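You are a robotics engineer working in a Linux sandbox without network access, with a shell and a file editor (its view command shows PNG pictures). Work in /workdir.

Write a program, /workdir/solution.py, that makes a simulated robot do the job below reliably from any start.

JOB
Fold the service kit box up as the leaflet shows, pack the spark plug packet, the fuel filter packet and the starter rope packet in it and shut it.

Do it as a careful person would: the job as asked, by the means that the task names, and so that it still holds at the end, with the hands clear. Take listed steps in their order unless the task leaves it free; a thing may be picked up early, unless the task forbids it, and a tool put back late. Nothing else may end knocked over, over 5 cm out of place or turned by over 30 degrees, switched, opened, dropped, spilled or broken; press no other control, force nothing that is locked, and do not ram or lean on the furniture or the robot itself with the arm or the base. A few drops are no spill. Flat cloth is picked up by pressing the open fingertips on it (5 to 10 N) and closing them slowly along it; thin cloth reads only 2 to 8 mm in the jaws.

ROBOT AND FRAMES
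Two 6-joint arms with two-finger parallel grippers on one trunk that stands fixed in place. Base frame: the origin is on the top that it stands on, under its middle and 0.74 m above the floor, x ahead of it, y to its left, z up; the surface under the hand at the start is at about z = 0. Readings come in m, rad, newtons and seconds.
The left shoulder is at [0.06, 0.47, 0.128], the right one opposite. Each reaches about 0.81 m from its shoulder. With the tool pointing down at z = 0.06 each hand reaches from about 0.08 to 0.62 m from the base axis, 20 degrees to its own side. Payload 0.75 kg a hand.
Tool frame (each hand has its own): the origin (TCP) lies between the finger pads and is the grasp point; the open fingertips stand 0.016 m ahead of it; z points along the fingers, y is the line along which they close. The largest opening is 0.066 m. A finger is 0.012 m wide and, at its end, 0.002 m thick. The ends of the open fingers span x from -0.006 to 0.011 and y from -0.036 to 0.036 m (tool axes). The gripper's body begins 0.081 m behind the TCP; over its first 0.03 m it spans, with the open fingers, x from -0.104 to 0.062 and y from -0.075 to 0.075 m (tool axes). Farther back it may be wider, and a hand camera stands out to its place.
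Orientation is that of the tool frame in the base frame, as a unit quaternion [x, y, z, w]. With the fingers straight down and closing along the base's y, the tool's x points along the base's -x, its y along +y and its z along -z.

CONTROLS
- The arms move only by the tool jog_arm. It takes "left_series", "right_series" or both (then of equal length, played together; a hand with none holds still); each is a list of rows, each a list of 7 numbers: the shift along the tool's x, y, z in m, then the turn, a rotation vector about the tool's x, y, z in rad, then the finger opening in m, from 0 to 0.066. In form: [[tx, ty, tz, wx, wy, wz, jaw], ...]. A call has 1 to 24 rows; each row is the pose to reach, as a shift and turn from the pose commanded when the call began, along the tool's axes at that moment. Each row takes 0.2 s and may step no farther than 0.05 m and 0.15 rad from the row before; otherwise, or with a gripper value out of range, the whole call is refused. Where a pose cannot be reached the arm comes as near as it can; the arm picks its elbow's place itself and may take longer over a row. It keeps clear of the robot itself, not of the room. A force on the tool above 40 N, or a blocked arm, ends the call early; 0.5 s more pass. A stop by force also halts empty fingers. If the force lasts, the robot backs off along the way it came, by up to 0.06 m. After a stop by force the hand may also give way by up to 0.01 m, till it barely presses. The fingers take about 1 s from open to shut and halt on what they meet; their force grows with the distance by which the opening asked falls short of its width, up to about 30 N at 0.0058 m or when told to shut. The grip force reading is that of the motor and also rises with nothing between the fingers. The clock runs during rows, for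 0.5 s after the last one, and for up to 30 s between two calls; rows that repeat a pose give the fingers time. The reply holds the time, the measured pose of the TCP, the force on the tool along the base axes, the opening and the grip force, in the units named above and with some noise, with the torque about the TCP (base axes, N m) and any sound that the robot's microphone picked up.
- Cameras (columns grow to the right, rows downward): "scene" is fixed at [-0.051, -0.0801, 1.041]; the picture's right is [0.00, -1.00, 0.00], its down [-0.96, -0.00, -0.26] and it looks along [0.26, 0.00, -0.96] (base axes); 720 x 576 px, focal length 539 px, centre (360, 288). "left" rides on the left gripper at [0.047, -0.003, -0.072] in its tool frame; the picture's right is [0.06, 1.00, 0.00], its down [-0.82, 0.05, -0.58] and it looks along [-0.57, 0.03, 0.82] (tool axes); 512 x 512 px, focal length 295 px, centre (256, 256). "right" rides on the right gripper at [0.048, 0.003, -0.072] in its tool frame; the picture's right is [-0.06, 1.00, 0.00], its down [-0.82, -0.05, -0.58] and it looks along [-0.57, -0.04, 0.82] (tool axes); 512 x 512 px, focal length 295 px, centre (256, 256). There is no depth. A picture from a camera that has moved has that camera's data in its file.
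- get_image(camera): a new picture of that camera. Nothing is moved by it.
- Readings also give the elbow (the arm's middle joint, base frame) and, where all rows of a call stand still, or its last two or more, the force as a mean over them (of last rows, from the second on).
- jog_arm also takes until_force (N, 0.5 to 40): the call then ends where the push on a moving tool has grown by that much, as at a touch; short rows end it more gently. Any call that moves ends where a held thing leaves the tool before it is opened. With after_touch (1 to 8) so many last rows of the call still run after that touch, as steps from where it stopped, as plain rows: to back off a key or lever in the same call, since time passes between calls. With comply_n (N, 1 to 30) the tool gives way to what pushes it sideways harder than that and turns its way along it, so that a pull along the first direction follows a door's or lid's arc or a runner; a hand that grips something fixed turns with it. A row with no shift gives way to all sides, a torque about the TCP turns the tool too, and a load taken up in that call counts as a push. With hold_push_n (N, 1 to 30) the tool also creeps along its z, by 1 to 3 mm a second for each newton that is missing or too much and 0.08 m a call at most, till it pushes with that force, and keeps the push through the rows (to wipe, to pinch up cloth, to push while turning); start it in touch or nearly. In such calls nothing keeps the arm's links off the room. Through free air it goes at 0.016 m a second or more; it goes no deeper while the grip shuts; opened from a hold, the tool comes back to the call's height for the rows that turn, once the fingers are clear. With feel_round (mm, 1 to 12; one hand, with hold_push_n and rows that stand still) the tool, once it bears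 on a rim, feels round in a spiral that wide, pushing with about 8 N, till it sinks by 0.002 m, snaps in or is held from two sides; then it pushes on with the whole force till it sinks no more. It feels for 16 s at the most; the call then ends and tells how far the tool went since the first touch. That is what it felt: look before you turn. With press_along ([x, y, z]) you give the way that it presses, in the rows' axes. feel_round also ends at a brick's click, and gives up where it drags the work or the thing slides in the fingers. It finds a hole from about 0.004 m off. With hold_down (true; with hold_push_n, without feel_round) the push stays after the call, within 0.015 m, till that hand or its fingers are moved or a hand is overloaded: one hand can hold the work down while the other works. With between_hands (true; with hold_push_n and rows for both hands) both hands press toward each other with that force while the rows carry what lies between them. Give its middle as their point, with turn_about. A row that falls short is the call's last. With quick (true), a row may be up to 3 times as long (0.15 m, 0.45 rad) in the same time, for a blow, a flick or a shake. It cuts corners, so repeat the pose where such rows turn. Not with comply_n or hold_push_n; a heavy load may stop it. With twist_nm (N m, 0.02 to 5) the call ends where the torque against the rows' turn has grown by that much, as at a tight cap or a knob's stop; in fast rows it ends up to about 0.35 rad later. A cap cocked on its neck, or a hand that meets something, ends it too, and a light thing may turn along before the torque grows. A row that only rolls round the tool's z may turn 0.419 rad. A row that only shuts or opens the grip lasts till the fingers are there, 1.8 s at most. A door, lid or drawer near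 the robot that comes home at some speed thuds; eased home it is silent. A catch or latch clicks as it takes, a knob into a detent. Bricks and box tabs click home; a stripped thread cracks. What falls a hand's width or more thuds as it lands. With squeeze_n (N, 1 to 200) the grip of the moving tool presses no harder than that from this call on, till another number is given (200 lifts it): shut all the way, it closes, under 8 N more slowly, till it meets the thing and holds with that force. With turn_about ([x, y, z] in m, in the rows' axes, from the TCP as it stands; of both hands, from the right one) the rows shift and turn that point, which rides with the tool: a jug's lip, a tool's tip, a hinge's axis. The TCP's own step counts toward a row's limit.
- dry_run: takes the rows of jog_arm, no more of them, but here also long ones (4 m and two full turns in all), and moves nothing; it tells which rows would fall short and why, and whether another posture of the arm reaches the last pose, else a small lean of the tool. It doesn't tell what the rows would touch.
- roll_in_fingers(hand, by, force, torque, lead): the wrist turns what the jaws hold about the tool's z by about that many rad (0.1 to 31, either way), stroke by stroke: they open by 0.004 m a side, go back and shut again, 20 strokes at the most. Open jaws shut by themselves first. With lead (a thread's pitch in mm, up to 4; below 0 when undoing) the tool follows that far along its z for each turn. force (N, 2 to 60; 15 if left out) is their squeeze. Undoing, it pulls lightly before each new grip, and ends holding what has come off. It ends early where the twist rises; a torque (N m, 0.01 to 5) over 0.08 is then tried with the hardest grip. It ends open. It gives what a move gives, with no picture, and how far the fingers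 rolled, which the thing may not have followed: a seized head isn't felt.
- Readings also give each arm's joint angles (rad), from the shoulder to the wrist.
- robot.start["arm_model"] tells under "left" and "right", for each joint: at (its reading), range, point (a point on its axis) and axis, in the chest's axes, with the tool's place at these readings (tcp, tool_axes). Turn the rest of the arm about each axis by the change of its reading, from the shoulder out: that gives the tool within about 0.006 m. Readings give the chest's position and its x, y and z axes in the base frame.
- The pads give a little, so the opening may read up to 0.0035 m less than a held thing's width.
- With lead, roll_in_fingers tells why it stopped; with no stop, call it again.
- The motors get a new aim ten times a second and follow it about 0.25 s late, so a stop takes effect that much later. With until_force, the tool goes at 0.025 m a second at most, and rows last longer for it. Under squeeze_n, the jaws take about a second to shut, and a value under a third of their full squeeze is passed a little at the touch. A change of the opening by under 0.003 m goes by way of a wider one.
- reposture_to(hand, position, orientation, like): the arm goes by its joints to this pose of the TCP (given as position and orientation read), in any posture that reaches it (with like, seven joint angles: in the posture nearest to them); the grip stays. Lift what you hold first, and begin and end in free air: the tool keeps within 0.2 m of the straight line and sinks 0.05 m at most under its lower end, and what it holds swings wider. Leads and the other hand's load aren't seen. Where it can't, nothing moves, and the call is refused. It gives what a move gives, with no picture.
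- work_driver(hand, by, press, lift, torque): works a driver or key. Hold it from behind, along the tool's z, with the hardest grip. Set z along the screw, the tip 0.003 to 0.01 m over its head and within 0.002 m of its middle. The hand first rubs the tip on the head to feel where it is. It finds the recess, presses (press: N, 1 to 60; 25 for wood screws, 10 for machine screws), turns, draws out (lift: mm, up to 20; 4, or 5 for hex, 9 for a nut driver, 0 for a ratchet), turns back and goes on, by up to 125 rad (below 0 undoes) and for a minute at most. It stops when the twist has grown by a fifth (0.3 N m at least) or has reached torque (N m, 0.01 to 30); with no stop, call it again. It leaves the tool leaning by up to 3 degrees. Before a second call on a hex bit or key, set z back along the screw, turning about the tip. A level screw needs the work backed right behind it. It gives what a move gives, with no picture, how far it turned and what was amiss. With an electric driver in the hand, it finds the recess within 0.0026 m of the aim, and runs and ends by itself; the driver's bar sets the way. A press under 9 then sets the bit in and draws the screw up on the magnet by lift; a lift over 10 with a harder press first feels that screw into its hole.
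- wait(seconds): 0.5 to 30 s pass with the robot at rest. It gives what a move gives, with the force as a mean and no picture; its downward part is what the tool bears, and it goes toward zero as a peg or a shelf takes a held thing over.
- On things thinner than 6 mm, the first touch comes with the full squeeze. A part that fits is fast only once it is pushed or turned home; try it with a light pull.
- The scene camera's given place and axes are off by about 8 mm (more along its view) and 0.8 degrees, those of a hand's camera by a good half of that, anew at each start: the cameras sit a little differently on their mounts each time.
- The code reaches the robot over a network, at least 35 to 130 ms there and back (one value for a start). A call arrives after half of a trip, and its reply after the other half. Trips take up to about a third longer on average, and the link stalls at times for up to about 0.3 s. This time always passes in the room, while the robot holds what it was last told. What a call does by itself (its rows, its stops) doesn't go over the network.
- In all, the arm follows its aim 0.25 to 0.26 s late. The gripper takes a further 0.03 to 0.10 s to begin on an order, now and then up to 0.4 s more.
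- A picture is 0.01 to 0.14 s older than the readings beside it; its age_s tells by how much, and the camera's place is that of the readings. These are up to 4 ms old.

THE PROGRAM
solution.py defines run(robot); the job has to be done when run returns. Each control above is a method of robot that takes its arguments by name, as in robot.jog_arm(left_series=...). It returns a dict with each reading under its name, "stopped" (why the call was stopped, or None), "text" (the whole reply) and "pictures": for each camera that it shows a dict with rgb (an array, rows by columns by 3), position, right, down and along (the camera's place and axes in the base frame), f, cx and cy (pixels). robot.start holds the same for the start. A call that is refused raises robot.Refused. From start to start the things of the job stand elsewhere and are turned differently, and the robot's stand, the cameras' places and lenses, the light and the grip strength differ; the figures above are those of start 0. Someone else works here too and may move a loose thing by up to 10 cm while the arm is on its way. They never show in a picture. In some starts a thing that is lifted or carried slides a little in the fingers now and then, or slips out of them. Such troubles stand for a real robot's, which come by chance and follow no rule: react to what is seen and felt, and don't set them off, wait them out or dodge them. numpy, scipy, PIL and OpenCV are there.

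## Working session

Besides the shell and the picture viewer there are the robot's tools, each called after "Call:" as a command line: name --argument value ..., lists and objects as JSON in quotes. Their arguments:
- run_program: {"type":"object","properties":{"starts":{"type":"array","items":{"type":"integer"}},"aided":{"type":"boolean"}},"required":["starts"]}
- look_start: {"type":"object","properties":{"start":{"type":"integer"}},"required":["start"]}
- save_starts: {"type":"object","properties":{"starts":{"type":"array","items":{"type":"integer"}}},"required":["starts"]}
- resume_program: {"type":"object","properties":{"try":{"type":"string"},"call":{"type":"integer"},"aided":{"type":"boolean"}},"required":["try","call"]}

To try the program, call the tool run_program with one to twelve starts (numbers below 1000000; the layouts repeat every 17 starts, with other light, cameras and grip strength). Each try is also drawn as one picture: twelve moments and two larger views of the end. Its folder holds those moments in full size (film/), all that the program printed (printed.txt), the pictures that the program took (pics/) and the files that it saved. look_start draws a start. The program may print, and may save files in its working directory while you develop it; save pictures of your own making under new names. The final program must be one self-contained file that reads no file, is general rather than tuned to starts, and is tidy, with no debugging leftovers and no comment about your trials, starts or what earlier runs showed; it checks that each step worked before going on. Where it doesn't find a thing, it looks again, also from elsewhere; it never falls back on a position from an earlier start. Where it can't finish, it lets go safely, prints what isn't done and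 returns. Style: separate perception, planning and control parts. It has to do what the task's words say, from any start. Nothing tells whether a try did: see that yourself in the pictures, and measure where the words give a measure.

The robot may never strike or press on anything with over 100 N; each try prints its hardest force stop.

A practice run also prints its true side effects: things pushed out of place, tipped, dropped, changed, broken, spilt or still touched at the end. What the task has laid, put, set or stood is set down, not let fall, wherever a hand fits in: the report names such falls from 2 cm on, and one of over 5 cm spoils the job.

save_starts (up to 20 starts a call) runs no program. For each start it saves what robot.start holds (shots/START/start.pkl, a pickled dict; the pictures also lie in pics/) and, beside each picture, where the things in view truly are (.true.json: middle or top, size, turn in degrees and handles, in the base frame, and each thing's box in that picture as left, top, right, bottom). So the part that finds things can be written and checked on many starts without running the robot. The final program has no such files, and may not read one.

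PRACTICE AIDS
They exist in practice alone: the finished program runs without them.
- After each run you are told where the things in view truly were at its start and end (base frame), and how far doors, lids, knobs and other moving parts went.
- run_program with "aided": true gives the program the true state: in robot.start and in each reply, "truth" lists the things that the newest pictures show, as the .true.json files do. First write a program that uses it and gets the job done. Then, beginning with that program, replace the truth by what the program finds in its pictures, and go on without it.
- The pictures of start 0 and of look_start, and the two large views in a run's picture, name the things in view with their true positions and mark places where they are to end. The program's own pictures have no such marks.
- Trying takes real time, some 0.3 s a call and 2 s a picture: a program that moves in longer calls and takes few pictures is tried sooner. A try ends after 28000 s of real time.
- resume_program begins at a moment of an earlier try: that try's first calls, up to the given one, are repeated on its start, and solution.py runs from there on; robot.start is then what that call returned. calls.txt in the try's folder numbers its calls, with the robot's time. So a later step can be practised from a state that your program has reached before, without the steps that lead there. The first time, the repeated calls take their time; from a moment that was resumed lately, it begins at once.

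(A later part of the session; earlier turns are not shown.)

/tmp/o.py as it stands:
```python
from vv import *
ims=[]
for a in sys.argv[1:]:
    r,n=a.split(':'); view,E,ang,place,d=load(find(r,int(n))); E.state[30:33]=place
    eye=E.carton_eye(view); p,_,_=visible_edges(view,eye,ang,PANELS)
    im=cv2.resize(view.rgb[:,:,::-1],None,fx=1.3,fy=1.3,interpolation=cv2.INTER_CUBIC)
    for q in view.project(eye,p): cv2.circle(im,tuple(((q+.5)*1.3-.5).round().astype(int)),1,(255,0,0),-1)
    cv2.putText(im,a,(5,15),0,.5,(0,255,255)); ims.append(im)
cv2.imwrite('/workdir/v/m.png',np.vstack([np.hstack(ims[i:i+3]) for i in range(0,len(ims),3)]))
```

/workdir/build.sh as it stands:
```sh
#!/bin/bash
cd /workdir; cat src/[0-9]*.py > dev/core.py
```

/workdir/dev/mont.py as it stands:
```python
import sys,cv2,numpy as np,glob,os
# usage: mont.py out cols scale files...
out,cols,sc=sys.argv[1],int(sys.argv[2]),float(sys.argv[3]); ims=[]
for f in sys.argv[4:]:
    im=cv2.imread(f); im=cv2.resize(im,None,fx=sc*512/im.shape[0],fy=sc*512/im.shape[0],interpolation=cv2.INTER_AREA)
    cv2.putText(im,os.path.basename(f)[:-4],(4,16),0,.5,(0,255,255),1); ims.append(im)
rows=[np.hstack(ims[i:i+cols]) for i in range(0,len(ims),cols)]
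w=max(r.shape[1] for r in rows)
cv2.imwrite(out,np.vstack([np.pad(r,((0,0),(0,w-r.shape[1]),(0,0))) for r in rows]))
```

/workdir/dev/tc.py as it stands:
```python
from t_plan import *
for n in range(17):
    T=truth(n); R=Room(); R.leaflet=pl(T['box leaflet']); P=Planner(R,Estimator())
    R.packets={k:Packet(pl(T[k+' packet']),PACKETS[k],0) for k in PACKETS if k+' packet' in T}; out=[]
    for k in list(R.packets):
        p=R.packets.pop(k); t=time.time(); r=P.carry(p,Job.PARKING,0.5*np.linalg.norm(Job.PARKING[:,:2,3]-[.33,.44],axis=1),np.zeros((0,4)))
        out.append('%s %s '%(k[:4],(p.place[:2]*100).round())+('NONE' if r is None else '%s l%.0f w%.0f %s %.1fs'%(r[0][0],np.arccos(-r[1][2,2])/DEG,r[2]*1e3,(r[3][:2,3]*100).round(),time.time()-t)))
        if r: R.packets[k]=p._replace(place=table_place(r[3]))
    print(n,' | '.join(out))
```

```bash
cd /workdir; cat src/40_planner.py
```

```text
# ======================================================================================
# Planning: who does a stroke from where, and how the arms and the carton get there
# ======================================================================================


class Room:
    """What stands on the table besides the carton."""

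    # upright cylinders (x, y, radius, height): the foot of the robot's mast, and each arm's column and foot plate
    MAST_FOOT = [(0, 0, 0.048, 0.04), (0, 0, 0.036, 0.11)]
    BASES = [(0.06, y, r, h) for y in (-0.47, 0.47) for r, h in ((0.075, 0.17), (0.115, 0.025))]

    def __init__(self):
        self.leaflet, self.trinkets, self.packets = None, [], {}

    def clearance(self, balls, bases=True):
        """Least gap between each group of balls (..., n, 4) and all that must stay untouched."""
        x, y, z, radius = np.moveaxis(balls, -1, 0)
        gaps = np.hypot(x + 0.34 * np.clip(z - 0.1, 0, 0.47), y) - np.where(z > 0.6, 0.12, 0.032)      # the mast leans back and bears a head
        for cx, cy, r, height in self.MAST_FOOT + self.BASES * bases + [(*place, 0.025, 0.025) for place in self.trinkets]:
            gaps = np.minimum(gaps, np.maximum(np.hypot(x - cx, y - cy) - r, z - height))
        for packet in self.packets.values():
            beyond = np.abs(transform(inverse(table_pose(*packet.place)), balls[..., :3])) - np.array(packet.size) * [0.5, 0.5, 1]
            gaps = np.minimum(gaps, beyond.max(-1))
        if self.leaflet is None:
            return (gaps - radius).min(-1)
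        (width, depth, height), local = LEAFLET, transform(inverse(table_pose(*self.leaflet)), balls[..., :3])
        face = np.maximum((z * LEAFLET_LEAN - (local[..., 1] + depth / 2) * height) / np.hypot(LEAFLET_LEAN, height),
                          np.maximum(z - height, local[..., 1] - depth / 2))
        end = np.abs(local[..., 0]) - width / 2
        gaps = np.minimum(gaps, np.where((face > 0) & (end > 0), np.hypot(face, end), np.maximum(face, end)))
        return (gaps - radius).min(-1)


Keys = namedtuple("Keys", "poses jaws forces stages")


def key_poses(legs, last):
    """A few waypoints that stand for a whole stroke, each with the number of the carton's shape at that moment."""
    keys = []
    for name, leg in legs.items():
        if name == "back":      # retraces the work
            continue
        stages = np.linspace(*{"work": (0, last - 1), "hover": (0, 0), "reach": (0, 0)}.get(name, (last, last)), len(leg))
        for point, stage in zip(leg, stages):
            move = point.pose - keys[-1][0] if keys else np.ones((4, 4))
            if (point is leg[-1] or np.linalg.norm(move[:3, 3]) > 0.028 or np.abs(move[:3, :3]).max() > 0.45
                    or np.linalg.norm(point.force - keys[-1][2]) > 7):
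                keys.append((*point, round(stage)))
    return Keys(*(np.array(column) for column in zip(*keys)))


def as_commanded(balls, forces):
    """A working gripper's balls (keys, n, 4), and the same about as they lie towards the holding one in the
    commanded poses, which is where the robot checks them."""
    shift = forces * [0.0018, 0.0018, 0.0008] + 0.025 * EZ
    return np.concatenate([balls, balls + lifted(shift, 0.0)[:, None]]).reshape(-1, 4)


def gap_between_arms(hand, joints, jaws, forces, holder):
    """Least gap between a working arm and the holding arm with the joint angles holder, as they are and as commanded."""
    other = OTHER[hand]
    gaps = [gap_between(arm_balls(hand, joints, jaws), arm_balls(other, holder, 0.0)).min() + 0.005]
    for q, jaw, force in zip(joints, jaws, forces):
        gaps.append(gap_between(arm_balls(hand, q + joint_yield(hand, q, force), jaw),
                                arm_balls(other, holder + joint_yield(other, holder, bracing(force)), 0.0)))
    return min(gaps) - 0.005


Stance = namedtuple("Stance", "score hand stroke hold posture")
HOVER = 0.04


class Choices:
    """A step's strokes and holds, rated as far as that does not depend on where the carton lies.
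    Ratings are 1 with all the wanted margins and 0 where something touches or a joint is at its limit."""

    def __init__(self, step, failures=()):
        """failures are the hands and postures with which the step has been tried in vain."""
        self.step, self.failures = step, failures
        shapes = [carton_balls(shape) for shape in step.shapes]
        card = np.vstack(shapes[:-1])
        card = card[np.unique(np.round(card[:, :3] / 0.006), axis=0, return_index=True)[1]]
        bystanders = carton_balls(step.shapes[0], set(PANELS) - step.touched)
        self.keys = [key_poses(stroke.legs, len(shapes) - 1) for stroke in step.strokes]
        swept = [gripper_balls(keys.poses, keys.jaws) for keys in self.keys]
        self.stroke_costs = np.array([stroke.cost for stroke in step.strokes], float)
        self.stroke_ratings = np.array([min(self.off_table(path).min(), gap_between(path[:, ABOVE_TIPS], bystanders).min() + 0.004,
                                            *(gap_between(balls[ABOVE_FINGERS], shapes[stage]) for balls, stage in zip(path, keys.stages)))
                                        for path, keys in zip(swept, self.keys)]) / 0.008
        if not step.holds:
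            return
        holds, costs, margins = (np.array(column) for column in zip(*step.holds))
        balls = gripper_balls(holds, np.zeros(len(holds)))
        ratings = np.minimum(self.off_table(balls), gap_between(balls[:, ABOVE_TIPS], card) - margins) / 0.008
        keep = ratings >= min(0.3, ratings.max())
        self.holds, self.hold_costs, self.hold_ratings = holds[keep], costs[keep], ratings[keep]
        self.pair_ratings = np.array([np.minimum(gap_between(balls[keep], as_commanded(path, keys.forces)) / 0.02,
                                                 self._steadiness(keys)) for path, keys in zip(swept, self.keys)])

    def _steadiness(self, keys):
        """Rating of each hold by the moment with which the stroke would spin the carton about it."""
        levers = (keys.poses @ np.r_[TIP, 1])[:, None, :3] - (self.holds @ np.r_[TIP, 1])[:, :3]
        return (0.95 - np.abs(np.cross(levers, keys.forces[:, None])[..., 2]).max(0)) / 0.55

    def posture(self, hand, number, cartons):
        """The joint angles halfway through a stroke."""
        poses = self.keys[number].poses
        return solve_joints(hand, cartons @ poses[len(poses) // 2])

    def costs(self, hand, cartons):
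        """By carton pose and stroke; what is like a failure costs more."""
        costs = np.tile(self.stroke_costs, (len(cartons), 1))
        for failed in (posture for who, posture in self.failures if who == hand):
            away = np.stack([self.posture(hand, k, cartons) - failed for k in range(len(self.keys))], 1)
            costs += 0.2 * np.exp(-away ** 2 @ [3, 5, 5, 1, 1, 0.05])
        return costs

    @staticmethod
    def off_table(balls):
        return (balls[..., ABOVE_FINGERS, 2] - balls[..., ABOVE_FINGERS, 3]).min(-1) - CARD


class Planner:
    PARKED = {hand: tool_at([0.25, 0.47 * s, 0.19], tool_axes(-EZ, EY)) for hand, s in (("left", 1), ("right", -1))}
    GRID = np.arange(0.06, 0.421, 0.02), np.arange(-0.32, 0.141, 0.02), np.arange(-180, 180, 10) * DEG
    JOINT_STEP = np.array([0.07, 0.07, 0.08, 0.11, 0.11, 0.13])
    VIEWS = [pointing_down(bearing, lean, roll) for lean, bearings in ((0, (0, 30, 60)), (20, range(0, 360, 60)), (36, range(0, 360, 45)),
                                                                       (50, range(0, 360, 30))) for bearing in bearings for roll in range(4)]

    def __init__(self, room, estimator):
        self.room, self.estimator = room, estimator
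        self.places = np.stack(np.meshgrid(*self.GRID, indexing="ij"), -1).reshape(-1, 3)

    def reach(self, hand, poses, jaws, forces=None):
        """Rating of each path of tool poses (..., n, 4, 4) by joint limits, by the forces to exert and by the room."""
        q = solve_joints(hand, poses)
        ratings = joint_margin(q - self.estimator.offsets(hand)).min(-1) / 0.2
        if q.shape[-2] > 1:
            ratings[np.abs(np.diff(q, axis=-2)).max((-1, -2)) > 2.5] = -1
        # with the elbow nearly straight or nearly shut, the joints' friction reads as so much force that little is left to work with
        ratings = np.minimum(ratings, np.interp(q[..., 2] - ELBOW_SET, np.array([10, 55, 125, 155]) * DEG, [0, 1, 1, 0]).min(-1))
        good = ratings > 0
        if good.any() and forces is not None and forces.any():
            ratings[good] = np.minimum(ratings[good], (40 - push_reading(hand, q[good], forces[good]).max(-1)) / 10)
        if good.any():
            balls = arm_balls(hand, q[good], np.broadcast_to(jaws, q.shape[:-1])[good])
            ratings[good] = np.minimum(ratings[good], self.room.clearance(balls).min(-1) / 0.02)
        return np.minimum(ratings, 1)

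    def _scores(self, choices, cartons, hand):
        """Scores by carton pose, stroke and hold, with this hand doing the stroke."""
        strokes = np.stack([self.reach(hand, cartons[:, None] @ keys.poses, keys.jaws, keys.forces @ np.swapaxes(cartons[:, :3, :3], 1, 2))
                            if rating > 0 else -np.ones(len(cartons)) for keys, rating in zip(choices.keys, choices.stroke_ratings)], 1)
        strokes = np.minimum(strokes, choices.stroke_ratings)
        if not choices.step.holds:
            return (strokes - choices.costs(hand, cartons))[..., None]
        holds, useful = -np.ones((len(cartons), len(choices.holds))), strokes.max(1) > 0
        holds[useful] = self.reach(OTHER[hand], (cartons[useful, None] @ choices.holds)[:, :, None], 0.0)
        ratings = np.minimum(np.minimum(strokes[:, :, None], choices.pair_ratings), np.minimum(holds, choices.hold_ratings)[:, None])
        return ratings - choices.costs(hand, cartons)[..., None] - choices.hold_costs

    def survey(self, choices, places):
        """The best score of a step at each of these places of the carton, before the arms are checked against each other."""
        if not len(places):
            return np.zeros(0)
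        parts = np.array_split(table_pose(*places.T), 1 + len(places) // 25)
        return np.concatenate([np.max([self._scores(choices, part, hand).max((1, 2)) for hand in HANDS], 0) for part in parts])

    def stance(self, choices, carton, held=None):
        """The best hand, stroke and hold for a step; held is the hand and hold already in place, which is liked."""
        best, card = Stance(-1, None, None, None, None), carton_balls(choices.step.shapes[0], table=carton)
        for hand in HANDS:
            scores = self._scores(choices, carton[None], hand)[0]
            if choices.step.holds and held and held[0] == OTHER[hand]:
                scores[:, np.abs(choices.holds - held[1]).max((1, 2)) < 1e-6] += 0.1
            for index in np.argsort(-scores, axis=None)[:200]:
                i, j = np.unravel_index(index, scores.shape)
                if scores[i, j] <= max(best.score, 0):
                    break
                (poses, jaws, forces, _), hold = choices.keys[i], choices.holds[j] if choices.step.holds else None
                holder = solve_joints(OTHER[hand], self.PARKED[OTHER[hand]] if hold is None else carton @ hold)
                gap = gap_between_arms(hand, solve_joints(hand, carton @ poses), jaws, forces @ carton[:3, :3].T, holder)
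                score = min(scores[i, j], gap / 0.02)
                if score > max(best.score, 0) and self._way_in(hand, carton @ poses[0], np.vstack([arm_balls(OTHER[hand], holder, 0.0), card])):
                    best = Stance(score, hand, choices.step.strokes[i], hold, choices.posture(hand, i, carton))
        return best

    def _way_in(self, hand, T, obstacles):
        ends = solve_joints(hand, np.array([self.PARKED[hand], T]))
        return self.transit(hand, *ends, [JAW_OPEN], obstacles, patience=0) is not None

    # ---- sliding the carton ----

    def carton_clearance(self, angles, places):
        """Gap between the carton and the room at each place; flat card may lie under an arm's foot plate."""
        rim = carton_rim(angles)
        rim = rim[np.unique(np.round(rim / [0.03, 0.03, 1]), axis=0, return_index=True)[1]]
        standing, gaps = rim[:, 2] > 2 * CARD, []
        for part in np.array_split(table_pose(*places.T), 1 + len(places) // 1000):
            balls = balls_of(rim @ np.swapaxes(part[:, :3, :3], 1, 2) + part[:, None, :3, 3], 0.006)
            gap = self.room.clearance(balls, bases=False)
            gaps.append(np.minimum(gap, self.room.clearance(balls[:, standing])) if standing.any() else gap)
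        return np.concatenate(gaps)

    @staticmethod
    def effort(move):
        return np.linalg.norm(move * [1, 1, 0.2], axis=-1)

    def slides(self, angles, start):
        """Cost of sliding the carton from start to each of self.places, their clearances, and each one's predecessor."""
        shape, gaps = tuple(len(axis) for axis in self.GRID), self.carton_clearance(angles, self.places)
        toll = 1 + np.clip((0.03 - gaps) / 0.015, 0, None) ** 2 + 300 * (gaps < -0.008)
        index, spacing = np.arange(len(gaps)).reshape(shape), np.array([axis[1] - axis[0] for axis in self.GRID])
        padded, links = np.pad(np.pad(index, [(0, 0), (0, 0), (1, 1)], "wrap"), [(1, 1), (1, 1), (0, 0)], constant_values=-1), []
        for move in itertools.product((-1, 0, 1), repeat=3):
            neighbour = padded[tuple(slice(1 + d, 1 + d + n) for d, n in zip(move, shape))]
            a, b = index[neighbour >= 0], neighbour[neighbour >= 0]
            links.append((self.effort(spacing * move) * (toll[a] + toll[b]) / 2, a, b))
        away = self.effort(self.moves(start, self.places))
        near = np.argsort(away)[:10]
        links.append(((away[near] + 1e-4) * toll[near], np.full(len(near), len(gaps)), near))
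        costs, a, b = (np.concatenate(part) for part in zip(*links))
        costs, before = csgraph.dijkstra(csr_matrix((costs, (a, b)), (len(gaps) + 1,) * 2), indices=len(gaps), return_predecessors=True)
        return costs[:-1], gaps, before[:-1]

    @staticmethod
    def moves(start, places):
        moves = places - start
        moves[..., 2] = wrap(moves[..., 2])
        return moves

    def route(self, angles, start, goal):
        """Places in small steps along which the carton slides from start to the place numbered goal."""
        before, chain = self.slides(angles, start)[2], [goal]
        while before[chain[-1]] < len(before):
            chain.append(before[chain[-1]])
        chain = np.vstack([start, self.places[chain[::-1]]])
        chain[:, 2] = np.unwrap(chain[:, 2])
        gaps, route, i = self.carton_clearance(angles, chain), [chain[:1]], 0
        while i < len(chain) - 1:
            for j in range(len(chain) - 1, i, -1):
                line = np.linspace(chain[i], chain[j], 2 + int(self.effort(chain[j] - chain[i]) / 0.012))[1:]
                if j == i + 1 or self.carton_clearance(angles, line).min() > min(gaps[i:j + 1].min() - 0.002, 0.025):
                    break
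            route.append(line)
            i = j
        return np.vstack(route)

    def best_place(self, angles, start, groups, shunned, enough):
        """The place from which the most of the coming work can be done. groups yields the tasks in the order in which
        they are due, each task a list of Choices; gives the place's number, or None if none allows a task of the first group."""
        costs, gaps, _ = self.slides(angles, start)
        usable = (gaps > 0.008) & (costs < 8)
        for place in shunned:
            usable &= self.effort(self.moves(place, self.places)) > 0.035
        candidates = np.flatnonzero(usable)
        draw = np.random.default_rng(len(shunned)).random(len(candidates))
        candidates = candidates[np.argsort(draw * (0.5 + costs[candidates]))[:420]]
        values = -0.9 * np.sqrt(costs[candidates]) + np.minimum(gaps[candidates], 0.04) * 10
        running, first = np.ones(len(candidates), bool), None
        for group in groups:
            places, done = self.places[candidates[running]], []
            for task in group:
                scores = np.ones(len(places))
                for choices in task:
                    alive = scores > enough
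                    scores[alive] = np.minimum(scores[alive], self.survey(choices, places[alive]))
                done.append(scores > enough)
                values[running] += np.where(done[-1], 0.7 * scores if first else 2 * np.minimum(scores, 0.9), 0)
            if not first:
                first, values[~np.any(done, 0)] = group, -np.inf
            running[running] = np.all(done, 0)
            if not running.any():
                break
            running &= values >= np.sort(values)[-60:][0]
        for k in np.argsort(-values)[:12]:
            if np.isfinite(values[k]) and any(self.stance(task[0], table_pose(*self.places[candidates[k]])).score > enough for task in first):
                return candidates[k]
        return None

    def slide_grip(self, angles, route):
        """The hand and handle that take the carton farthest along the route, and the number of its places that they cover."""
        cartons, card, best = table_pose(*route.T), carton_balls(angles), (0, None, None, 0)
        for handle in handles(angles):
            poses = np.array([handle.hover.pose, handle.grip.pose])
            if gap_between(gripper_balls(poses, [handle.grip.jaw] * 2)[:, ABOVE_FINGERS], card).min() < 0.005:
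                continue
            for hand in HANDS:
                ratings = np.minimum.accumulate(self.reach(hand, cartons[:, None] @ poses, handle.hover.jaw))
                jumps = np.abs(np.diff(solve_joints(hand, cartons @ poses[1]), axis=0)).max(1) > 1
                count = int(((ratings > 0.2) & (np.r_[0, np.cumsum(jumps)] == 0)).sum())
                value = (count - 1) * (1 + ratings[count - 1] - handle.cost)
                if count > 1 and value > best[0]:
                    best = value, hand, handle, count
        return best[1:]

    # ---- carrying packets ----

    def _grasp_ratings(self, hand, places, poses, jaws, obstacles):
        """Ratings by pose of the packet and by grasp."""
        tools = places[:, None] @ poses
        ratings = self.reach(hand, np.stack([withdrawn(tools, 0.07), tools, raised(tools, 0.07)], -3), jaws[:, None])
        for k in np.flatnonzero(ratings.max(1) > 0):
            good, near = ratings[k] > 0, obstacles[np.linalg.norm(obstacles[:, :3] - places[k, :3, 3], axis=1) < 0.25]
            balls = gripper_balls(np.stack([tools[k, good], raised(tools[k, good], 0.03)]), np.tile(jaws[good], (2, 1)))
            gaps = np.minimum(gap_between(balls, near).min(0) + 0.004, Choices.off_table(balls[0]))
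            ratings[k, good] = np.minimum(ratings[k, good], gaps / 0.01)
        return ratings

    def carry(self, packet, goals, costs, obstacles):
        """The hand, grasp, width and goal with which to carry a packet to one of the goals, or else to a spot from which
        another grasp can; None if there is no way."""
        poses, widths, extra = grasps(packet.size)

        def rated(places, opening):
            ratings = np.array([self._grasp_ratings(hand, places, poses, np.minimum(widths + opening, JAW_OPEN), obstacles) for hand in HANDS])
            return np.where(ratings > 0.15, ratings - extra, -9)

        def free(places):
            balls = np.array([packet_balls(packet._replace(place=np.zeros(3)), T) for T in places])
            return np.minimum(self.room.clearance(balls), gap_between(balls, obstacles))

        taking = rated(table_pose(*packet.place)[None], 0.02)
        setting = rated(goals, 0.008) - costs[:, None] - 9 * (free(goals) < 0.002)[:, None]
        scores = np.minimum(taking, setting)
        if scores.max() < -1:
            goals = table_pose(*np.array(list(itertools.product(np.arange(0.14, 0.5, 0.08), np.arange(-0.3, 0.4, 0.08), np.arange(8) * np.pi / 4))).T)
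            goals = goals[free(goals) > 0.04]
            there = rated(goals, 0.02)
            scores = np.minimum(np.minimum(taking, there), np.minimum(there, setting.max(1, keepdims=True)).max((0, 2))[:, None])
        hand, goal, grasp = np.unravel_index(scores.argmax(), scores.shape)
        return (HANDS[hand], poses[grasp], widths[grasp], goals[goal]) if scores.max() > -1 else None

    # ---- free moves ----

    def viewpoints(self, hand, point, distance, obstacles):
        """Tool poses that point at point from that far, and what it costs to take them."""
        poses = np.array([pose(point - distance * axes[:, 2], axes) for axes in self.VIEWS])
        gaps = gap_between(arm_balls(hand, solve_joints(hand, poses), JAW_OPEN), obstacles)
        ratings = np.minimum(self.reach(hand, poses[:, None], JAW_OPEN), gaps / 0.03)
        return poses[ratings > 0.45], (2 - ratings + poses[:, 2, 2])[ratings > 0.45]

    def transit(self, hand, start, goal, jaws, obstacles, load=0.0, patience=200):
        """Joint rows from start to goal that keep clear of the room, the table and the obstacles (balls); None if there are none.
        load is the radius of what the hand carries."""
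        def above(q, height):
            T = raised(forward(hand, q), height)
            T[:2, 3] += 0.3 * height * unit(SHOULDER[hand][:2] - T[:2, 3])
            up = solve_joints(hand, T)
            up[5] = q[5] + wrap(up[5] - q[5])
            return np.clip(up, JOINT_LOW + 0.1, JOINT_HIGH - 0.1) if height else q

        def rated(corners):
            rows = np.vstack([np.linspace(a, b, 2 + int(np.max(np.abs(b - a) / self.JOINT_STEP)))[1:]
                              for a, b in zip(corners, corners[1:]) if b is not a])
            balls = arm_balls(hand, np.vstack([start, (np.vstack([start, rows[:-1]]) + rows) / 2, rows]), max(jaws))
            gaps = (balls[..., 2] - balls[..., 3]).min(1)
            balls[:, 2:4, 3] += load
            gaps = np.minimum(gaps, np.minimum(self.room.clearance(balls), gap_between(balls, obstacles)))
            blocked = gaps.min() < min(0.006, gaps[0] - 0.002, gaps[-1] - 0.002)
            return np.inf if blocked else len(rows) + 30 * (np.clip(1 - gaps / 0.028, 0, 1) ** 2).sum(), rows

        heights = (0, 0.05, 0.11, 0.2)
        tries = [rated([start, above(start, a), above(goal, b), goal]) for a, b in itertools.product(heights, heights) if abs(a - b) < 0.12]
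        draw, parked = np.random.default_rng(0), solve_joints(hand, self.PARKED[hand])
        while len(tries) < patience and (min(cost for cost, _ in tries) == np.inf or 13 < len(tries) < 40):
            ends = [above(q, draw.choice(heights[:3])) for q in (start, goal)]
            via = draw.dirichlet([1, 1, 1]) @ [*ends, parked] + draw.normal(0, 0.2, 6)
            tries.append(rated([start, ends[0], above(via, 0.01 + 0.2 * draw.random()), ends[1], goal]))
        cost, rows = min(tries, key=lambda found: found[0])
        return rows if cost < np.inf else None
```

```bash
cd /workdir; cat src/50_servo.py; cat dev/d.py dev/sm.py
```

```text
# ======================================================================================
# Control: the arms
# ======================================================================================


class Trouble(Exception):
    """A step did not work."""


class NoWay(Trouble):
    """A move was not made, for want of room."""


class Overload(Trouble):
    """The robot has stopped at its force limit."""


class Moved(Trouble):
    """The carton is not where the step was planned for."""


class Stuck(Exception):
    """Trying again is of no use."""


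class Arm:
    """One arm's latest readings, its last command, and a learnt model of how it trails commands."""

    def __init__(self, hand):
        self.hand = hand
        self.command, self.jaw_command = None, JAW_OPEN
        self.exact = False              # whether the command is known, not guessed
        self.heading = np.zeros(6)
        self.aim = None                 # the last waypoint that was asked for
        # per joint: lag by friction (rad) and sag per unit of gravity torque (rad per N m)
        self.trail = np.array([[2.4, 0], [17.5, -3.6], [7, -1.9], [2, -20], [3, -16], [4, 0]]) / 1000
        self.trail_spread = np.array([np.diag([a, b]) ** 2.0 for a, b in
                                      np.array([[1, 0], [3, 0.5], [2, 0.5], [1, 8], [1, 6], [1.5, 0]]) / 1000])

    def read(self, reply):
        self.read_pose = pose(reply[self.hand + "_position"],
                              Rotation.from_quat(reply[self.hand + "_orientation"]).as_matrix())
        self.read_joints = np.delete(reply[self.hand + "_joint angles"], 2)
        self.jaw = reply[self.hand + "_grip_width"]
        self.force = np.array(reply[self.hand + "_contact_force"])

    def lead(self, joints, heading):
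        """How far the command must lie beyond joints for the arm to get there."""
        return self.trail[:, 0] * heading + self.trail[:, 1] * gravity_torque(self.hand, joints)

    def learn(self, moving):
        """Refine the trailing model, or else the guess at the command, from where the joints that were moving have come to rest."""
        lag = solve_joints(self.hand, self.command) - self.read_joints
        if not self.exact:
            self.command = forward(self.hand, self.read_joints + np.where(moving, self.lead(self.read_joints, self.heading), lag))
            return
        for j, terms in enumerate(np.column_stack([self.heading, gravity_torque(self.hand, self.read_joints)])):
            if moving[j]:
                gain = self.trail_spread[j] @ terms / (terms @ self.trail_spread[j] @ terms + 0.002 ** 2)
                self.trail[j] += gain * np.clip(lag[j] - terms @ self.trail[j], -0.006, 0.006)
                self.trail_spread[j] -= np.outer(gain, terms @ self.trail_spread[j])


class Servo:
    """Moves the true tool poses along given paths, allowing for joint offsets, friction and sag."""

    ROWS = 24
    SAFE_READING = 34       # N; the robot stops at 40

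    def __init__(self, robot, estimator):
        self.robot, self.estimator = robot, estimator
        self.arms = {hand: Arm(hand) for hand in HANDS}
        self.clicks = 0
        self.overloads = 0          # each makes the arms press less, till a step has worked
        self.carrying = False       # otherwise it is no harm when card slides out of the fingers
        self._read(robot.start)
        for hand in HANDS:
            self.guess_command(hand)

    def _read(self, reply):
        self.reply = reply
        self.clicks += str(reply.get("heard")).count("click")
        for arm in self.arms.values():
            arm.read(reply)

    def guess_command(self, hand):
        """The command of an arm that was told to stay where it was, and has since sagged until friction held it."""
        arm = self.arms[hand]
        sag = arm.lead(arm.read_joints, 0)
        lead = np.sign(sag) * np.maximum(np.abs(sag) - arm.trail[:, 0], 0)
        arm.command, arm.exact = forward(hand, arm.read_joints + lead), False

    def joints(self, hand):
        return solve_joints(hand, self.tool(hand))

    def tool(self, hand):
        arm = self.arms[hand]
        return self.estimator.corrected(hand, arm.read_joints, arm.read_pose)

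    def view(self, camera, picture=None):
        picture = picture or self.robot.get_image(camera=camera)["pictures"][camera]
        if camera == "scene":
            return View(camera, picture)
        arm = self.arms[camera]
        return View(camera, picture, arm.read_joints, arm.read_pose)

    def wait(self, seconds):
        self._read(self.robot.wait(seconds=seconds))

    def synchronise(self, hand):
        """Rows count from the commanded pose, which a stop leaves unknown; naming a pose outright, in free air, mends that."""
        arm = self.arms[hand]
        if arm.exact:
            return
        self.guess_command(hand)
        T = raised(arm.command, 0.004)
        try:
            self._read(self.robot.reposture_to(hand=hand, position=T[:3, 3].tolist(), like=np.insert(arm.read_joints, 2, 0).tolist(),
                                               orientation=Rotation.from_matrix(T[:3, :3]).as_quat().tolist()))
            arm.command, arm.exact = T, True
        except self.robot.Refused:
            pass

    def _targets(self, hand, path, onward):
        """Commanded poses, jaw openings and joint headings that make the arm pass through path."""
        arm, offsets, rows = self.arms[hand], self.estimator.offsets(hand), []
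        before = anchor = solve_joints(hand, arm.aim.pose) - offsets if onward else arm.read_joints
        heading = arm.heading
        for joints, jaw, force in path:
            yielding, joints = joint_yield(hand, joints, force), joints - offsets
            change = joints - anchor
            moving = np.abs(change) > 0.0012
            heading, anchor = np.where(moving, np.sign(change), heading), np.where(moving, joints, anchor)
            if np.abs(joints - before).max() < 1e-5:
                heading = np.where(np.abs(yielding) > 0.002, np.sign(yielding), heading)
            if force.any():
                shares = np.linspace(1, 0.3, 15)
                readings = np.linalg.norm(np.outer(shares, force) + friction_force(hand, joints, heading), axis=1)
                yielding = yielding * shares[np.argmin(np.maximum(readings, self.SAFE_READING - 3 * min(self.overloads, 3)))]
            rows.append((forward(hand, joints + arm.lead(joints, heading) + yielding), jaw, heading, np.abs(change) > 0.004))
            before = joints
        return rows

    def _play(self, targets, options):
        """Send the targets, cut into rows of allowed length, in as few calls as may be."""
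        commands, rows = {hand: self.arms[hand].command for hand in targets}, []
        for k in range(max(map(len, targets.values()))):
            due = {hand: path[min(k, len(path) - 1)] for hand, path in targets.items()}
            steps = np.array([pose_step(commands[hand], due[hand][0]) for hand in due])
            parts = int((np.linalg.norm(steps.reshape(-1, 2, 3), axis=2) / [0.048, 0.145]).max()) + 1
            rows += [{hand: (blend(commands[hand], target[0], (i + 1) / parts), *target[1:3]) for hand, target in due.items()}
                     for i in range(parts)]
            commands = {hand: target[0] for hand, target in due.items()}
        while rows:
            batch, rows = rows[:self.ROWS], rows[self.ROWS:]
            try:
                self._read(self.robot.jog_arm(**options, **{
                    hand + "_series": [[*pose_step(self.arms[hand].command, row[hand][0]).tolist(), float(np.clip(row[hand][1], 0, JAW_OPEN))]
                                       for row in batch] for hand in targets}))
            except self.robot.Refused as refusal:
                raise Trouble("a move was refused (%s)" % refusal)
            for hand, row in batch[-1].items():
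                self.arms[hand].command, self.arms[hand].jaw_command, self.arms[hand].heading = row
            stop = self.reply["stopped"]
            if stop:
                for hand in HANDS:
                    self.guess_command(hand)
                if "left the tool" not in stop or self.carrying:
                    self.overloads += "force" in stop
                    raise (Overload if "force" in stop else Trouble)("the arm %s" % re.split(r" \(the|;", stop)[0])
                rows = batch[min(int(re.search(r"row (\d+)", stop).group(1)), len(batch)) - 1:] + rows
            elif any("out of reach" in key for key in self.reply):
                for hand in targets:
                    self.guess_command(hand)
                raise NoWay("an arm could not follow its path")

    def shift_aim(self, hand, shift):
        """Go on as if the last waypoint had lain that much farther."""
        arm = self.arms[hand]
        arm.aim = arm.aim._replace(pose=pose(shift) @ arm.aim.pose)

    def follow(self, paths, free=False, onward=False, **options):
        """Play {hand: [(true joint angles, jaw, force to exert), ...]}, one entry a row; free says that nothing is touched."""
        targets = {hand: self._targets(hand, path, onward) for hand, path in paths.items()}
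        for hand, path in paths.items():
            self.arms[hand].aim = Waypoint(forward(hand, path[-1][0]), *path[-1][1:])
        self._play(targets, options)
        if free:
            for hand, rows in targets.items():
                self.arms[hand].learn(rows[-1][3])

    def straight(self, hand, waypoints, step=0.02, turn=0.1, start=None):
        """Rows along straight tool moves through waypoints."""
        last, path = start or Waypoint(self.tool(hand), self.arms[hand].jaw_command), []
        for point in waypoints:
            point = Waypoint(*point)
            point = point._replace(jaw=last.jaw if point.jaw is None else point.jaw)
            move = pose_step(last.pose, point.pose)
            n = max(1, int(np.ceil(max(np.linalg.norm(move[:3]) / step, np.linalg.norm(move[3:]) / turn,
                                       abs(point.jaw - last.jaw) / 0.012, np.linalg.norm(point.force - last.force) / 6))))
            path += [(solve_joints(hand, blend(last.pose, point.pose, t)), last.jaw + t * (point.jaw - last.jaw),
                      last.force + t * (point.force - last.force)) for t in np.arange(1, n + 1) / n]
            last = point
        return path

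    def move(self, hand, waypoints, step=0.02, turn=0.1, free=False, onward=False, braced=False, **options):
        """onward goes on from the last waypoint, not from where the tool is; braced has the other hand, which is
        pressing down, push against this one's sideways forces."""
        paths = {hand: self.straight(hand, waypoints, step, turn, self.arms[hand].aim if onward else None)}
        if braced:
            T, jaw, _ = self.arms[OTHER[hand]].aim
            paths[OTHER[hand]] = [(solve_joints(OTHER[hand], T), jaw, bracing(force)) for _, _, force in paths[hand]]
        self.follow(paths, free, onward, **options)

    def grip(self, hand, jaw, **options):
        arm = self.arms[hand]
        self._play({hand: [(arm.command, jaw, arm.heading)] * 2}, options)


# dev wrapper round Job: logs against the truth, saves views and snapshots
import sys,pickle,os,time,glob,traceback
import core
from core import *
np.set_printoptions(precision=0,suppress=True,linewidth=250)
SHORT=lambda k:''.join(w[0] for w in k.split()).upper() if ' ' in k else k
class Proxy:
    def __init__(s,r,n=0):
        s._r=r; s.start=r.start; s.Refused=r.Refused; s.n=n; s.t=0; s.truth={}; s.log=open('log.pkl','ab'); s.take(r.start)
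    def take(s,r):
        s.t=r.get('t',s.t)
        for t in r.get('truth') or []: s.truth[t['name'].replace('service kit box ','').replace('lid wing','wing').replace('lid flap','flap')]=dict(t,n=s.n)
    def __getattr__(s,name):
        def f(**k):
            s.n+=1
            try: r=getattr(s._r,name)(**k)
            except s.Refused as e: print('   [%d] REFUSED'%s.n,name,str(e)[:150]); raise
            s.take(r)
            for key in r:
                if not key.startswith(('left_','right_','chest','stopped')) and 'joints allow' not in key and 'stops so far' not in key and key not in('text','t','truth','pictures','taken'): print('   [%d]'%s.n,key[:150],str(r[key])[:100])
            if r['stopped'] and 'force' not in r['stopped']: print('   [%d] STOP'%s.n,r['stopped'][8:60])
            pickle.dump((s.n,name,k,{a:b for a,b in r.items() if a not in('pictures','text')}),s.log); s.log.flush()
            return r
        return f
class D(Job):
    def __init__(s,robot,snap=None):
        st=pickle.load(open('/workdir/runs/%s/snap%d.pkl'%snap,'rb')) if snap else None
        s.r=Proxy(robot,st['n'] if st else 0)
        if st: s.r.start=dict(s.r.start,pictures={})
        Job.__init__(s,s.r); s.resumed=bool(st); s.seen={}; s.shown=[]
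        if st:
            s.estimator.__dict__.update(st['E']); s.room.__dict__.update(st['room']); s.r.truth=st['truth']; s.servo.clicks=st['clicks']
            for h in HANDS: s.servo.arms[h].__dict__.update(st['arms'][h])
            s.__dict__.update(st['job']); s.views={c:View(c,*a) for c,a in st['views'].items()}
    def pack(s,v):
        g=v.given; return dict(rgb=v.rgb,position=g[:3,3],right=g[:3,0],down=g[:3,1],along=g[:3,2],f=v.f,cx=v.centre[0]+.5,cy=v.centre[1]+.5),v.joints,v.tool
    def snap(s):
        pickle.dump(dict(n=s.r.n,E=s.estimator.__dict__,room=s.room.__dict__,truth=s.r.truth,clicks=s.servo.clicks,arms={h:s.servo.arms[h].__dict__ for h in HANDS},
            job={k:v for k,v in s.__dict__.items() if k not in('r','estimator','room','servo','planner','views','resumed')},views={c:s.pack(s.views[c]) for c in HANDS}),open('snap%d.pkl'%s.r.n,'wb'))
    def say(s,*a): print('%d t%d c%d'%(s.r.n,s.r.t,time.process_time()),*a,flush=True)
    def get_bearings(s):
        if s.resumed: return
        Job.get_bearings(s); T=s.r.truth; e=lambda p,k:(np.array(p[:2])-T[k]['centre'][:2])*1e3 if k in T and p is not None else None
        s.say('BEARINGS box',s.place*[1e3,1e3,1/DEG],s.err(),'leaf',e(s.room.leaflet,'box leaflet'),*[(k[:4],(p.place[:2]*1e3).round().tolist(),str(e(p.place,k+' packet'))) for k,p in s.room.packets.items()],'tips',*[p*1e3 for p in s.room.trinkets])
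    def err(s):
        b=s.r.truth.get('service kit box'); return b and 'e%s'%(Planner.moves(np.array([*b['centre'][:2],b['yaw']*DEG]),s.place)*[1e3,1e3,1/DEG])+(' tilt%d'%b['tilt'] if b['tilt']>2 else '')
    def folds(s):
        T=s.r.truth; out=[]
        for k,a in s.angles.items():
            t=T.get(k,{}).get('now'); a=a/DEG
            if (abs(a)>2.5 or abs(t or 0)>2.5) and (k in s.shown or abs(a-s.seen.get(k,0))>3.5 or t is not None and abs(t-a)>6 and T[k]['n']==s.r.n): s.seen[k]=a; out.append('%s%.0f'%(SHORT(k),a)+('' if t is None or abs(t-a)<2.5 else '(%s%.0f)'%('' if T[k]['n']==s.r.n else '~',t)))
        return ' '.join(out)
    def see(s,cam):
        v=Job.see(s,cam); cv2.imwrite('c%03d_%s.jpg'%(s.r.n,cam),v.rgb[:,:,::-1],[1,95]); p=s.pack(v); p[0].pop('rgb')
        pickle.dump(dict(p=p,cam=cam,E=s.estimator.__dict__,truth=s.r.truth,scans=s.unknown),open('w%03d.pkl'%s.r.n,'wb')); return v
    def look(s,cam):
        f=Job.look(s,cam)
        if not f: s.say('   look failed',cam)
        return f
    def measure(s):
        n=s.r.n; s.shown=list(s.unknown)
        try: Job.measure(s)
        finally: s.say(getattr(s,'last',''),'(%d)'%((s.r.n-n)//2),'->',s.folds(),s.err())
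    def next_step(s):
        if not s.unknown:
            s.snap()
            if s.until and s.until(s): raise SystemExit
        Job.next_step(s)
    def perform(s,step,st):
        s.last='%s %s @%d %s %.2f/%.2f'%(step.kind.upper(),SHORT(step.panel),s.r.n,st.hand[0],st.score,st.stroke.cost); Job.perform(s,step,st)
    until=None
    def slide(s,goal):
        s.say('SLIDE',s.place*[1e3,1e3,1/DEG],'->',s.planner.places[goal]*[1e3,1e3,1/DEG]); Job.slide(s,goal)
    def _drag(s,hand,handle,route):
        Job._drag(s,hand,handle,route); s.say('   drag',hand[0],'pinch'*handle.pinch,s.place*[1e3,1e3,1/DEG])
    def _transfer(s,name,hand,start,goal,width,arrived):
        n=s.r.n; Job._transfer(s,name,hand,start,goal,width,arrived); p=s.packed.get(name) or s.room.packets.get(name); t=s.r.truth.get(name+' packet')
        s.say('CARRY',name,'@%d'%n,hand[0],'lean%.0f'%(np.arccos(-start[2,2])/DEG),start[:2,3]*1e3,'->','in'*(name in s.packed),p.place*[1e3,1e3,1/DEG],t and (s.packet(name).place[:2]-t['centre'][:2])*1e3)
    def sight_packet(s,name):
        s.say('   sight',name); Job.sight_packet(s,name)
    def find_carton(s,*a):
        n=s.r.n; Job.find_carton(s,*a)
        if s.r.n>n+1: s.say('   found carton',s.err())
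def which(robot,snaps):
    for run,n in snaps:
        st=pickle.load(open('/workdir/runs/%s/snap%d.pkl'%(run,n),'rb'))
        if all(np.abs(st['arms'][h]['read_pose'][:3,3]-robot.start[h+'_position']).max()<.002 for h in HANDS): return run,n
    raise ValueError('no such snapshot')
def go(robot,snap=None,cls=D,until=None):
    if isinstance(snap,list): snap=which(robot,snap)
    cls.until=staticmethod(until) if until else None
    core.Job=lambda r:cls(r,snap)
    with open('say.txt','w',buffering=1) as f, contextlib.redirect_stdout(f):
        try: core.run(robot)
        except SystemExit: pass
        except Exception: print(traceback.format_exc()[-1500:])
    print(open('say.txt').read().splitlines()[-1][:100])
# sm.py run_prefix [all]: condensed logs
import sys,glob,re
for d in sorted(glob.glob('/workdir/runs/%s*'%sys.argv[1])):
    try: L=open(d+'/say.txt').read().splitlines()
    except OSError: continue
    out=[]
    for l in L:
        m=re.match(r'(\d+) t(\d+) c(\d+) (.*)',l)
        if not m:
            l=l.strip().replace('Trying again, as ','!').replace('the force on the tool passed its limit at ','').replace('the arm stopped in ','')
            if 'left the t' not in l and 'held th' not in l: out.append('{%s}'%l[:110]); 
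            continue
        n,t,c,l=m.groups(); w=l.split()
        if w[0]=='BEARINGS' or w[0] in('drag','sight'): out.append({'B':'','d':'d','s':'s'}[w[0][0]]); continue
        if w[0]=='SLIDE': out.append('SLIDE@%s'%n); continue
        if w[0]=='CARRY': out.append('C%s%s'%(w[1][:2],'in'*(' in ' in l))); continue
        k=re.match(r'(\w+) (\w+) @(\d+) (\w) ([\d.]+)/[\d.]+ \((\d+)\) -> (.*?) ?e\[',l)
        if k:
            kind,p,a,h,sc,v,f=k.groups()
            keep=[x for x in f.split() if re.match(r'[A-Za-z]+',x).group()==p or p in('IW','lid') and re.match('FW|WT|BW|flap',x) or '(' in x and '~' not in x and not re.match('[LR]FE',x)]
            out.append('%s@%s%s%s:%s'%(kind.lower()[:4],a,h,'/%s'%v*(int(v)>3),','.join(keep) or p+'0'))
        else: out.append('<%s %s>'%(n,l.strip()[:40]))
    o=[];cnt={}
    for x in out:
        key=re.sub(r'[\d.]+','',x)
        if x.startswith('{'):
            cnt[key]=cnt.get(key,0)+1
            if cnt[key]>3: x='{.}'
        if o and o[-1]==x and x in('{.}','d','s'): continue
        o.append(x)
    txt=re.sub(' +',' ',' '.join(o)); cap=int(sys.argv[2]) if len(sys.argv)>2 else 1800
    print(d[14:],'t%s c%s:'%(t,c),txt if len(txt)<cap else txt[:cap-200]+' ...... '+txt[-200:])
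```

```bash
cd /workdir; ./build.sh; cd dev; cat ts3.py; ls ../runs/079_start2/w5*.pkl ../runs/079_start10/w5*.pkl ../runs/079_start14/w5*.pkl | xargs -n1 basename | tr '\n' ' '; time python3 ts3.py 079_start14 590 592 595 597; time python3 tc.py
```

```text
# ts3.py run n n .. : redo one measure
from ts2 import *
run=glob.glob('/workdir/runs/%s*'%sys.argv[1])[0]; S=[]; E=None
for n in map(int,sys.argv[2:]):
    view,E1,d=loadw(run+'/w%03d.pkl'%n); E=E or E1; sc=d['scans']; t=time.time()
    r=E.fit_carton(view,sc); S.append((view,E.carton_eye(view,r.state))); folds,clear=scan_folds(S,E.angles,sc); E.expect_folds(folds,.06)
    print(n,'%.2f'%r.share,clear,{k:round(v/DEG) for k,v in folds.items()},'%.1fs'%(time.time()-t))
print(E.confirm([v for v,_ in S],sc),*['%s%.0f(%.0f)+-%.1f'%(SHORT(k),E.angles[k]/DEG,d['truth'][k]['now'],E.doubt(k)/DEG) for k in sc])
w502.pkl w504.pkl w509.pkl w516.pkl w518.pkl w519.pkl w522.pkl w531.pkl w532.pkl w535.pkl w544.pkl w545.pkl w548.pkl w556.pkl w559.pkl w564.pkl w573.pkl w576.pkl w579.pkl w504.pkl w507.pkl w512.pkl w519.pkl w523.pkl w524.pkl w528.pkl w537.pkl w538.pkl w541.pkl w550.pkl w551.pkl w554.pkl w563.pkl w566.pkl w571.pkl w573.pkl w578.pkl w590.pkl w592.pkl w595.pkl w597.pkl w502.pkl w510.pkl w511.pkl w514.pkl w523.pkl w524.pkl w526.pkl w535.pkl w537.pkl w542.pkl w545.pkl w550.pkl w563.pkl w566.pkl 590 0.68 True {'back wall': 93, 'lid': 88, 'flap': 96} 0.9s
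592 0.87 True {'back wall': 91, 'lid': 89, 'flap': 99} 1.4s
595 0.75 True {'back wall': 91, 'lid': 89, 'flap': 99} 2.2s
597 0.86 True {'back wall': 91, 'lid': 88, 'flap': 104} 2.9s
True BW92(36)+-0.2 lid87(39)+-0.3 flap102(54)+-0.4
0 star [48. 13.] l l16 w46 [33. 44.] 0.4s | fuel [ 27. -10.] l l32 w46 [33. 53.] 0.5s | spar [18.  0.] l l0 w22 [42. 44.] 0.2s
1 star [50. 19.] l l0 w46 [33. 44.] 0.3s | spar [21. 15.] l l0 w22 [42. 44.] 0.2s
2 fuel [42.  9.] l l0 w30 [33. 44.] 0.4s | spar [26.  7.] l l0 w22 [42. 44.] 0.2s
3 star [37. 11.] l l0 w46 [33. 44.] 0.5s | fuel [25.  7.] l l0 w30 [42. 44.] 0.5s | spar [34. 19.] l l0 w22 [33. 53.] 0.2s
4 star [68. 15.] l l46 w56 [33. 44.] 0.4s | fuel [24. 16.] l l0 w30 [42. 44.] 0.5s | spar [ 9. 10.] l l0 w22 [33. 53.] 0.2s
5 star [48. -1.] l l46 w56 [33. 44.] 0.4s | fuel [ 20. -11.] l l32 w30 [33. 53.] 0.5s | spar [12. 10.] l l0 w22 [42. 44.] 0.2s
6 star [34.  4.] l l0 w46 [33. 44.] 0.4s | fuel [9. 7.] l l0 w30 [33. 53.] 0.5s | spar [30. 13.] l l0 w22 [42. 44.] 0.2s
7 star [47. 14.] l l16 w46 [33. 44.] 0.4s | fuel [12. -2.] l l0 w30 [33. 53.] 0.5s | spar [29.  9.] l l0 w22 [42. 44.] 0.2s
8 star [25. 12.] l l0 w46 [33. 44.] 0.4s | fuel [39. -5.] l l32 w30 [42. 44.] 0.5s | spar [10.  4.] l l16 w22 [33. 53.] 0.2s
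9 star [16. 15.] l l0 w46 [33. 44.] 0.4s | fuel [25.  8.] l l0 w30 [42. 44.] 0.5s | spar [23. -3.] l l0 w22 [33. 53.] 0.2s
10 star [24. 17.] l l0 w46 [33. 44.] 0.4s | fuel [52.  9.] l l32 w30 [42. 44.] 0.5s | spar [24. -2.] l l0 w22 [33. 53.] 0.2s
11 star [55. 30.] l l0 w46 [33. 44.] 0.4s | fuel [15. 13.] l l0 w30 [42. 44.] 0.5s | spar [30. 15.] l l0 w22 [33. 53.] 0.2s
12 star [42.  9.] l l16 w46 [33. 44.] 0.4s | fuel [45. -8.] l l46 w46 [33. 53.] 0.5s | spar [28.  9.] l l0 w22 [42. 44.] 0.2s
13 star [63. -2.] r l46 w46 [ 14. -22.] 2.3s | fuel [  0. -11.] l l32 w30 [33. 44.] 0.5s | spar [ 39. -12.] l l46 w22 [33. 53.] 0.2s
14 star [40. 13.] l l0 w46 [33. 44.] 0.4s | fuel [34.  2.] l l0 w30 [33. 53.] 0.5s | spar [17.  5.] l l0 w22 [42. 44.] 0.2s
15 star [60. 15.] l l32 w46 [33. 44.] 0.4s | fuel [29.  6.] l l0 w30 [42. 44.] 0.5s | spar [ 3. 15.] l l0 w22 [33. 53.] 0.2s
16 star [64. 13.] l l46 w46 [33. 44.] 0.4s | fuel [29.  4.] l l0 w30 [42. 44.] 0.5s | spar [16.  0.] l l0 w22 [33. 53.] 0.2s
real	0m9.359s
user	0m10.484s
sys	0m0.252s

real	0m21.615s
user	0m20.003s
sys	0m1.793s
```

```bash
cd /workdir/dev; cat ts2.py dv.py; python3 mont.py /workdir/v/m.png 4 0.8 ../runs/079_start14*/c590* ../runs/079_start14*/c592* ../runs/079_start14*/c595* ../runs/079_start14*/c597*
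```

```text
# ts2.py runs... : redo the logged scans
from o import *
import glob,time
SHORT=lambda k:''.join(w[0] for w in k.split()).upper() if ' ' in k else k
def loadw(f):
    d=pickle.load(open(f,'rb')); E=Estimator(); E.__dict__.update(d['E']); p,j,t=d['p']
    p=dict(p,rgb=cv2.imread(f.replace('/w','/c',3).replace('/corkdir','/workdir')[:-4]+'_%s.jpg'%d['cam'])[:,:,::-1]); return View(d['cam'],p,j,t),E,d
FRONTS={"front wall": (-3, 97), "wall top": (0, 99), "inner wall": (-3, 125)}; LIDS={"back wall":(20,96),"lid":(-3,100),"flap":(20,110)}

if __name__=='__main__':
  only=sys.argv[1]
  for run in sys.argv[2:]:
    S=[]; last=-9
    for f in sorted(glob.glob('/workdir/runs/%s/w*.pkl'%run)):
        d=pickle.load(open(f,'rb')); sc=d.get('scans'); n=int(f[-7:-4])
        if not sc: continue
        if 'inner wall' in sc: sc={k:np.array(v)*DEG for k,v in FRONTS.items()}
        if 'lid' in sc: sc={k:np.array(v)*DEG for k,v in LIDS.items()}
        if only!='all' and only not in sc or only=='all' and 'inner wall' in sc: continue
        if n>last+3: S=[]
        last=n
        view,E,d=loadw(f); t=time.time(); r=E.fit_carton(view,sc); S.append((view,E.carton_eye(view,r.state))); folds,(b,rv)=scan_folds(S,E.angles,sc)
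        E.expect_folds(folds,.06); fit=E.fit_carton(view); t=time.time()-t; E.accept(fit)
        T=d['truth']; e={k:E.angles[k]/DEG-T[k]['now'] for k in sc}
        bad=[k for k in e if abs(e[k])>(30 if k in('wall top','inner wall') else 4)] or ('inner wall' in e and abs(sum(e.values()))>4)
        if bad or b-rv<10 or not fit.good or only!='all': print(run[-1],n,len(S),'%.2f'%r.share,'%.2f'%fit.share,'%.0f-%.0f'%(b,rv),*['%s%.0f(%.0f)'%(SHORT(k),E.angles[k]/DEG,T[k]['now']) for k in sc],'BAD'*bool(bad))
# dv.py run:n ... : overlay with the TRUE folds (pose refined)
from ts2 import *
ims=[]
for a in sys.argv[1:]:
    r,n=a.split(':'); view,E,d=loadw(glob.glob('/workdir/runs/%s*/w%03d.pkl'%(r,int(n)))[0])
    E.expect_folds({k:t['now']*DEG for k,t in d['truth'].items() if k in PANELS and 'now' in t},.002); f=E.fit_carton(view); E.accept(f)
    ims.append(draw(view,E.carton_eye(view,E.state),E.angles,a+' %.0f %.2f'%f[2:4],1.0))
sheet(ims)
```

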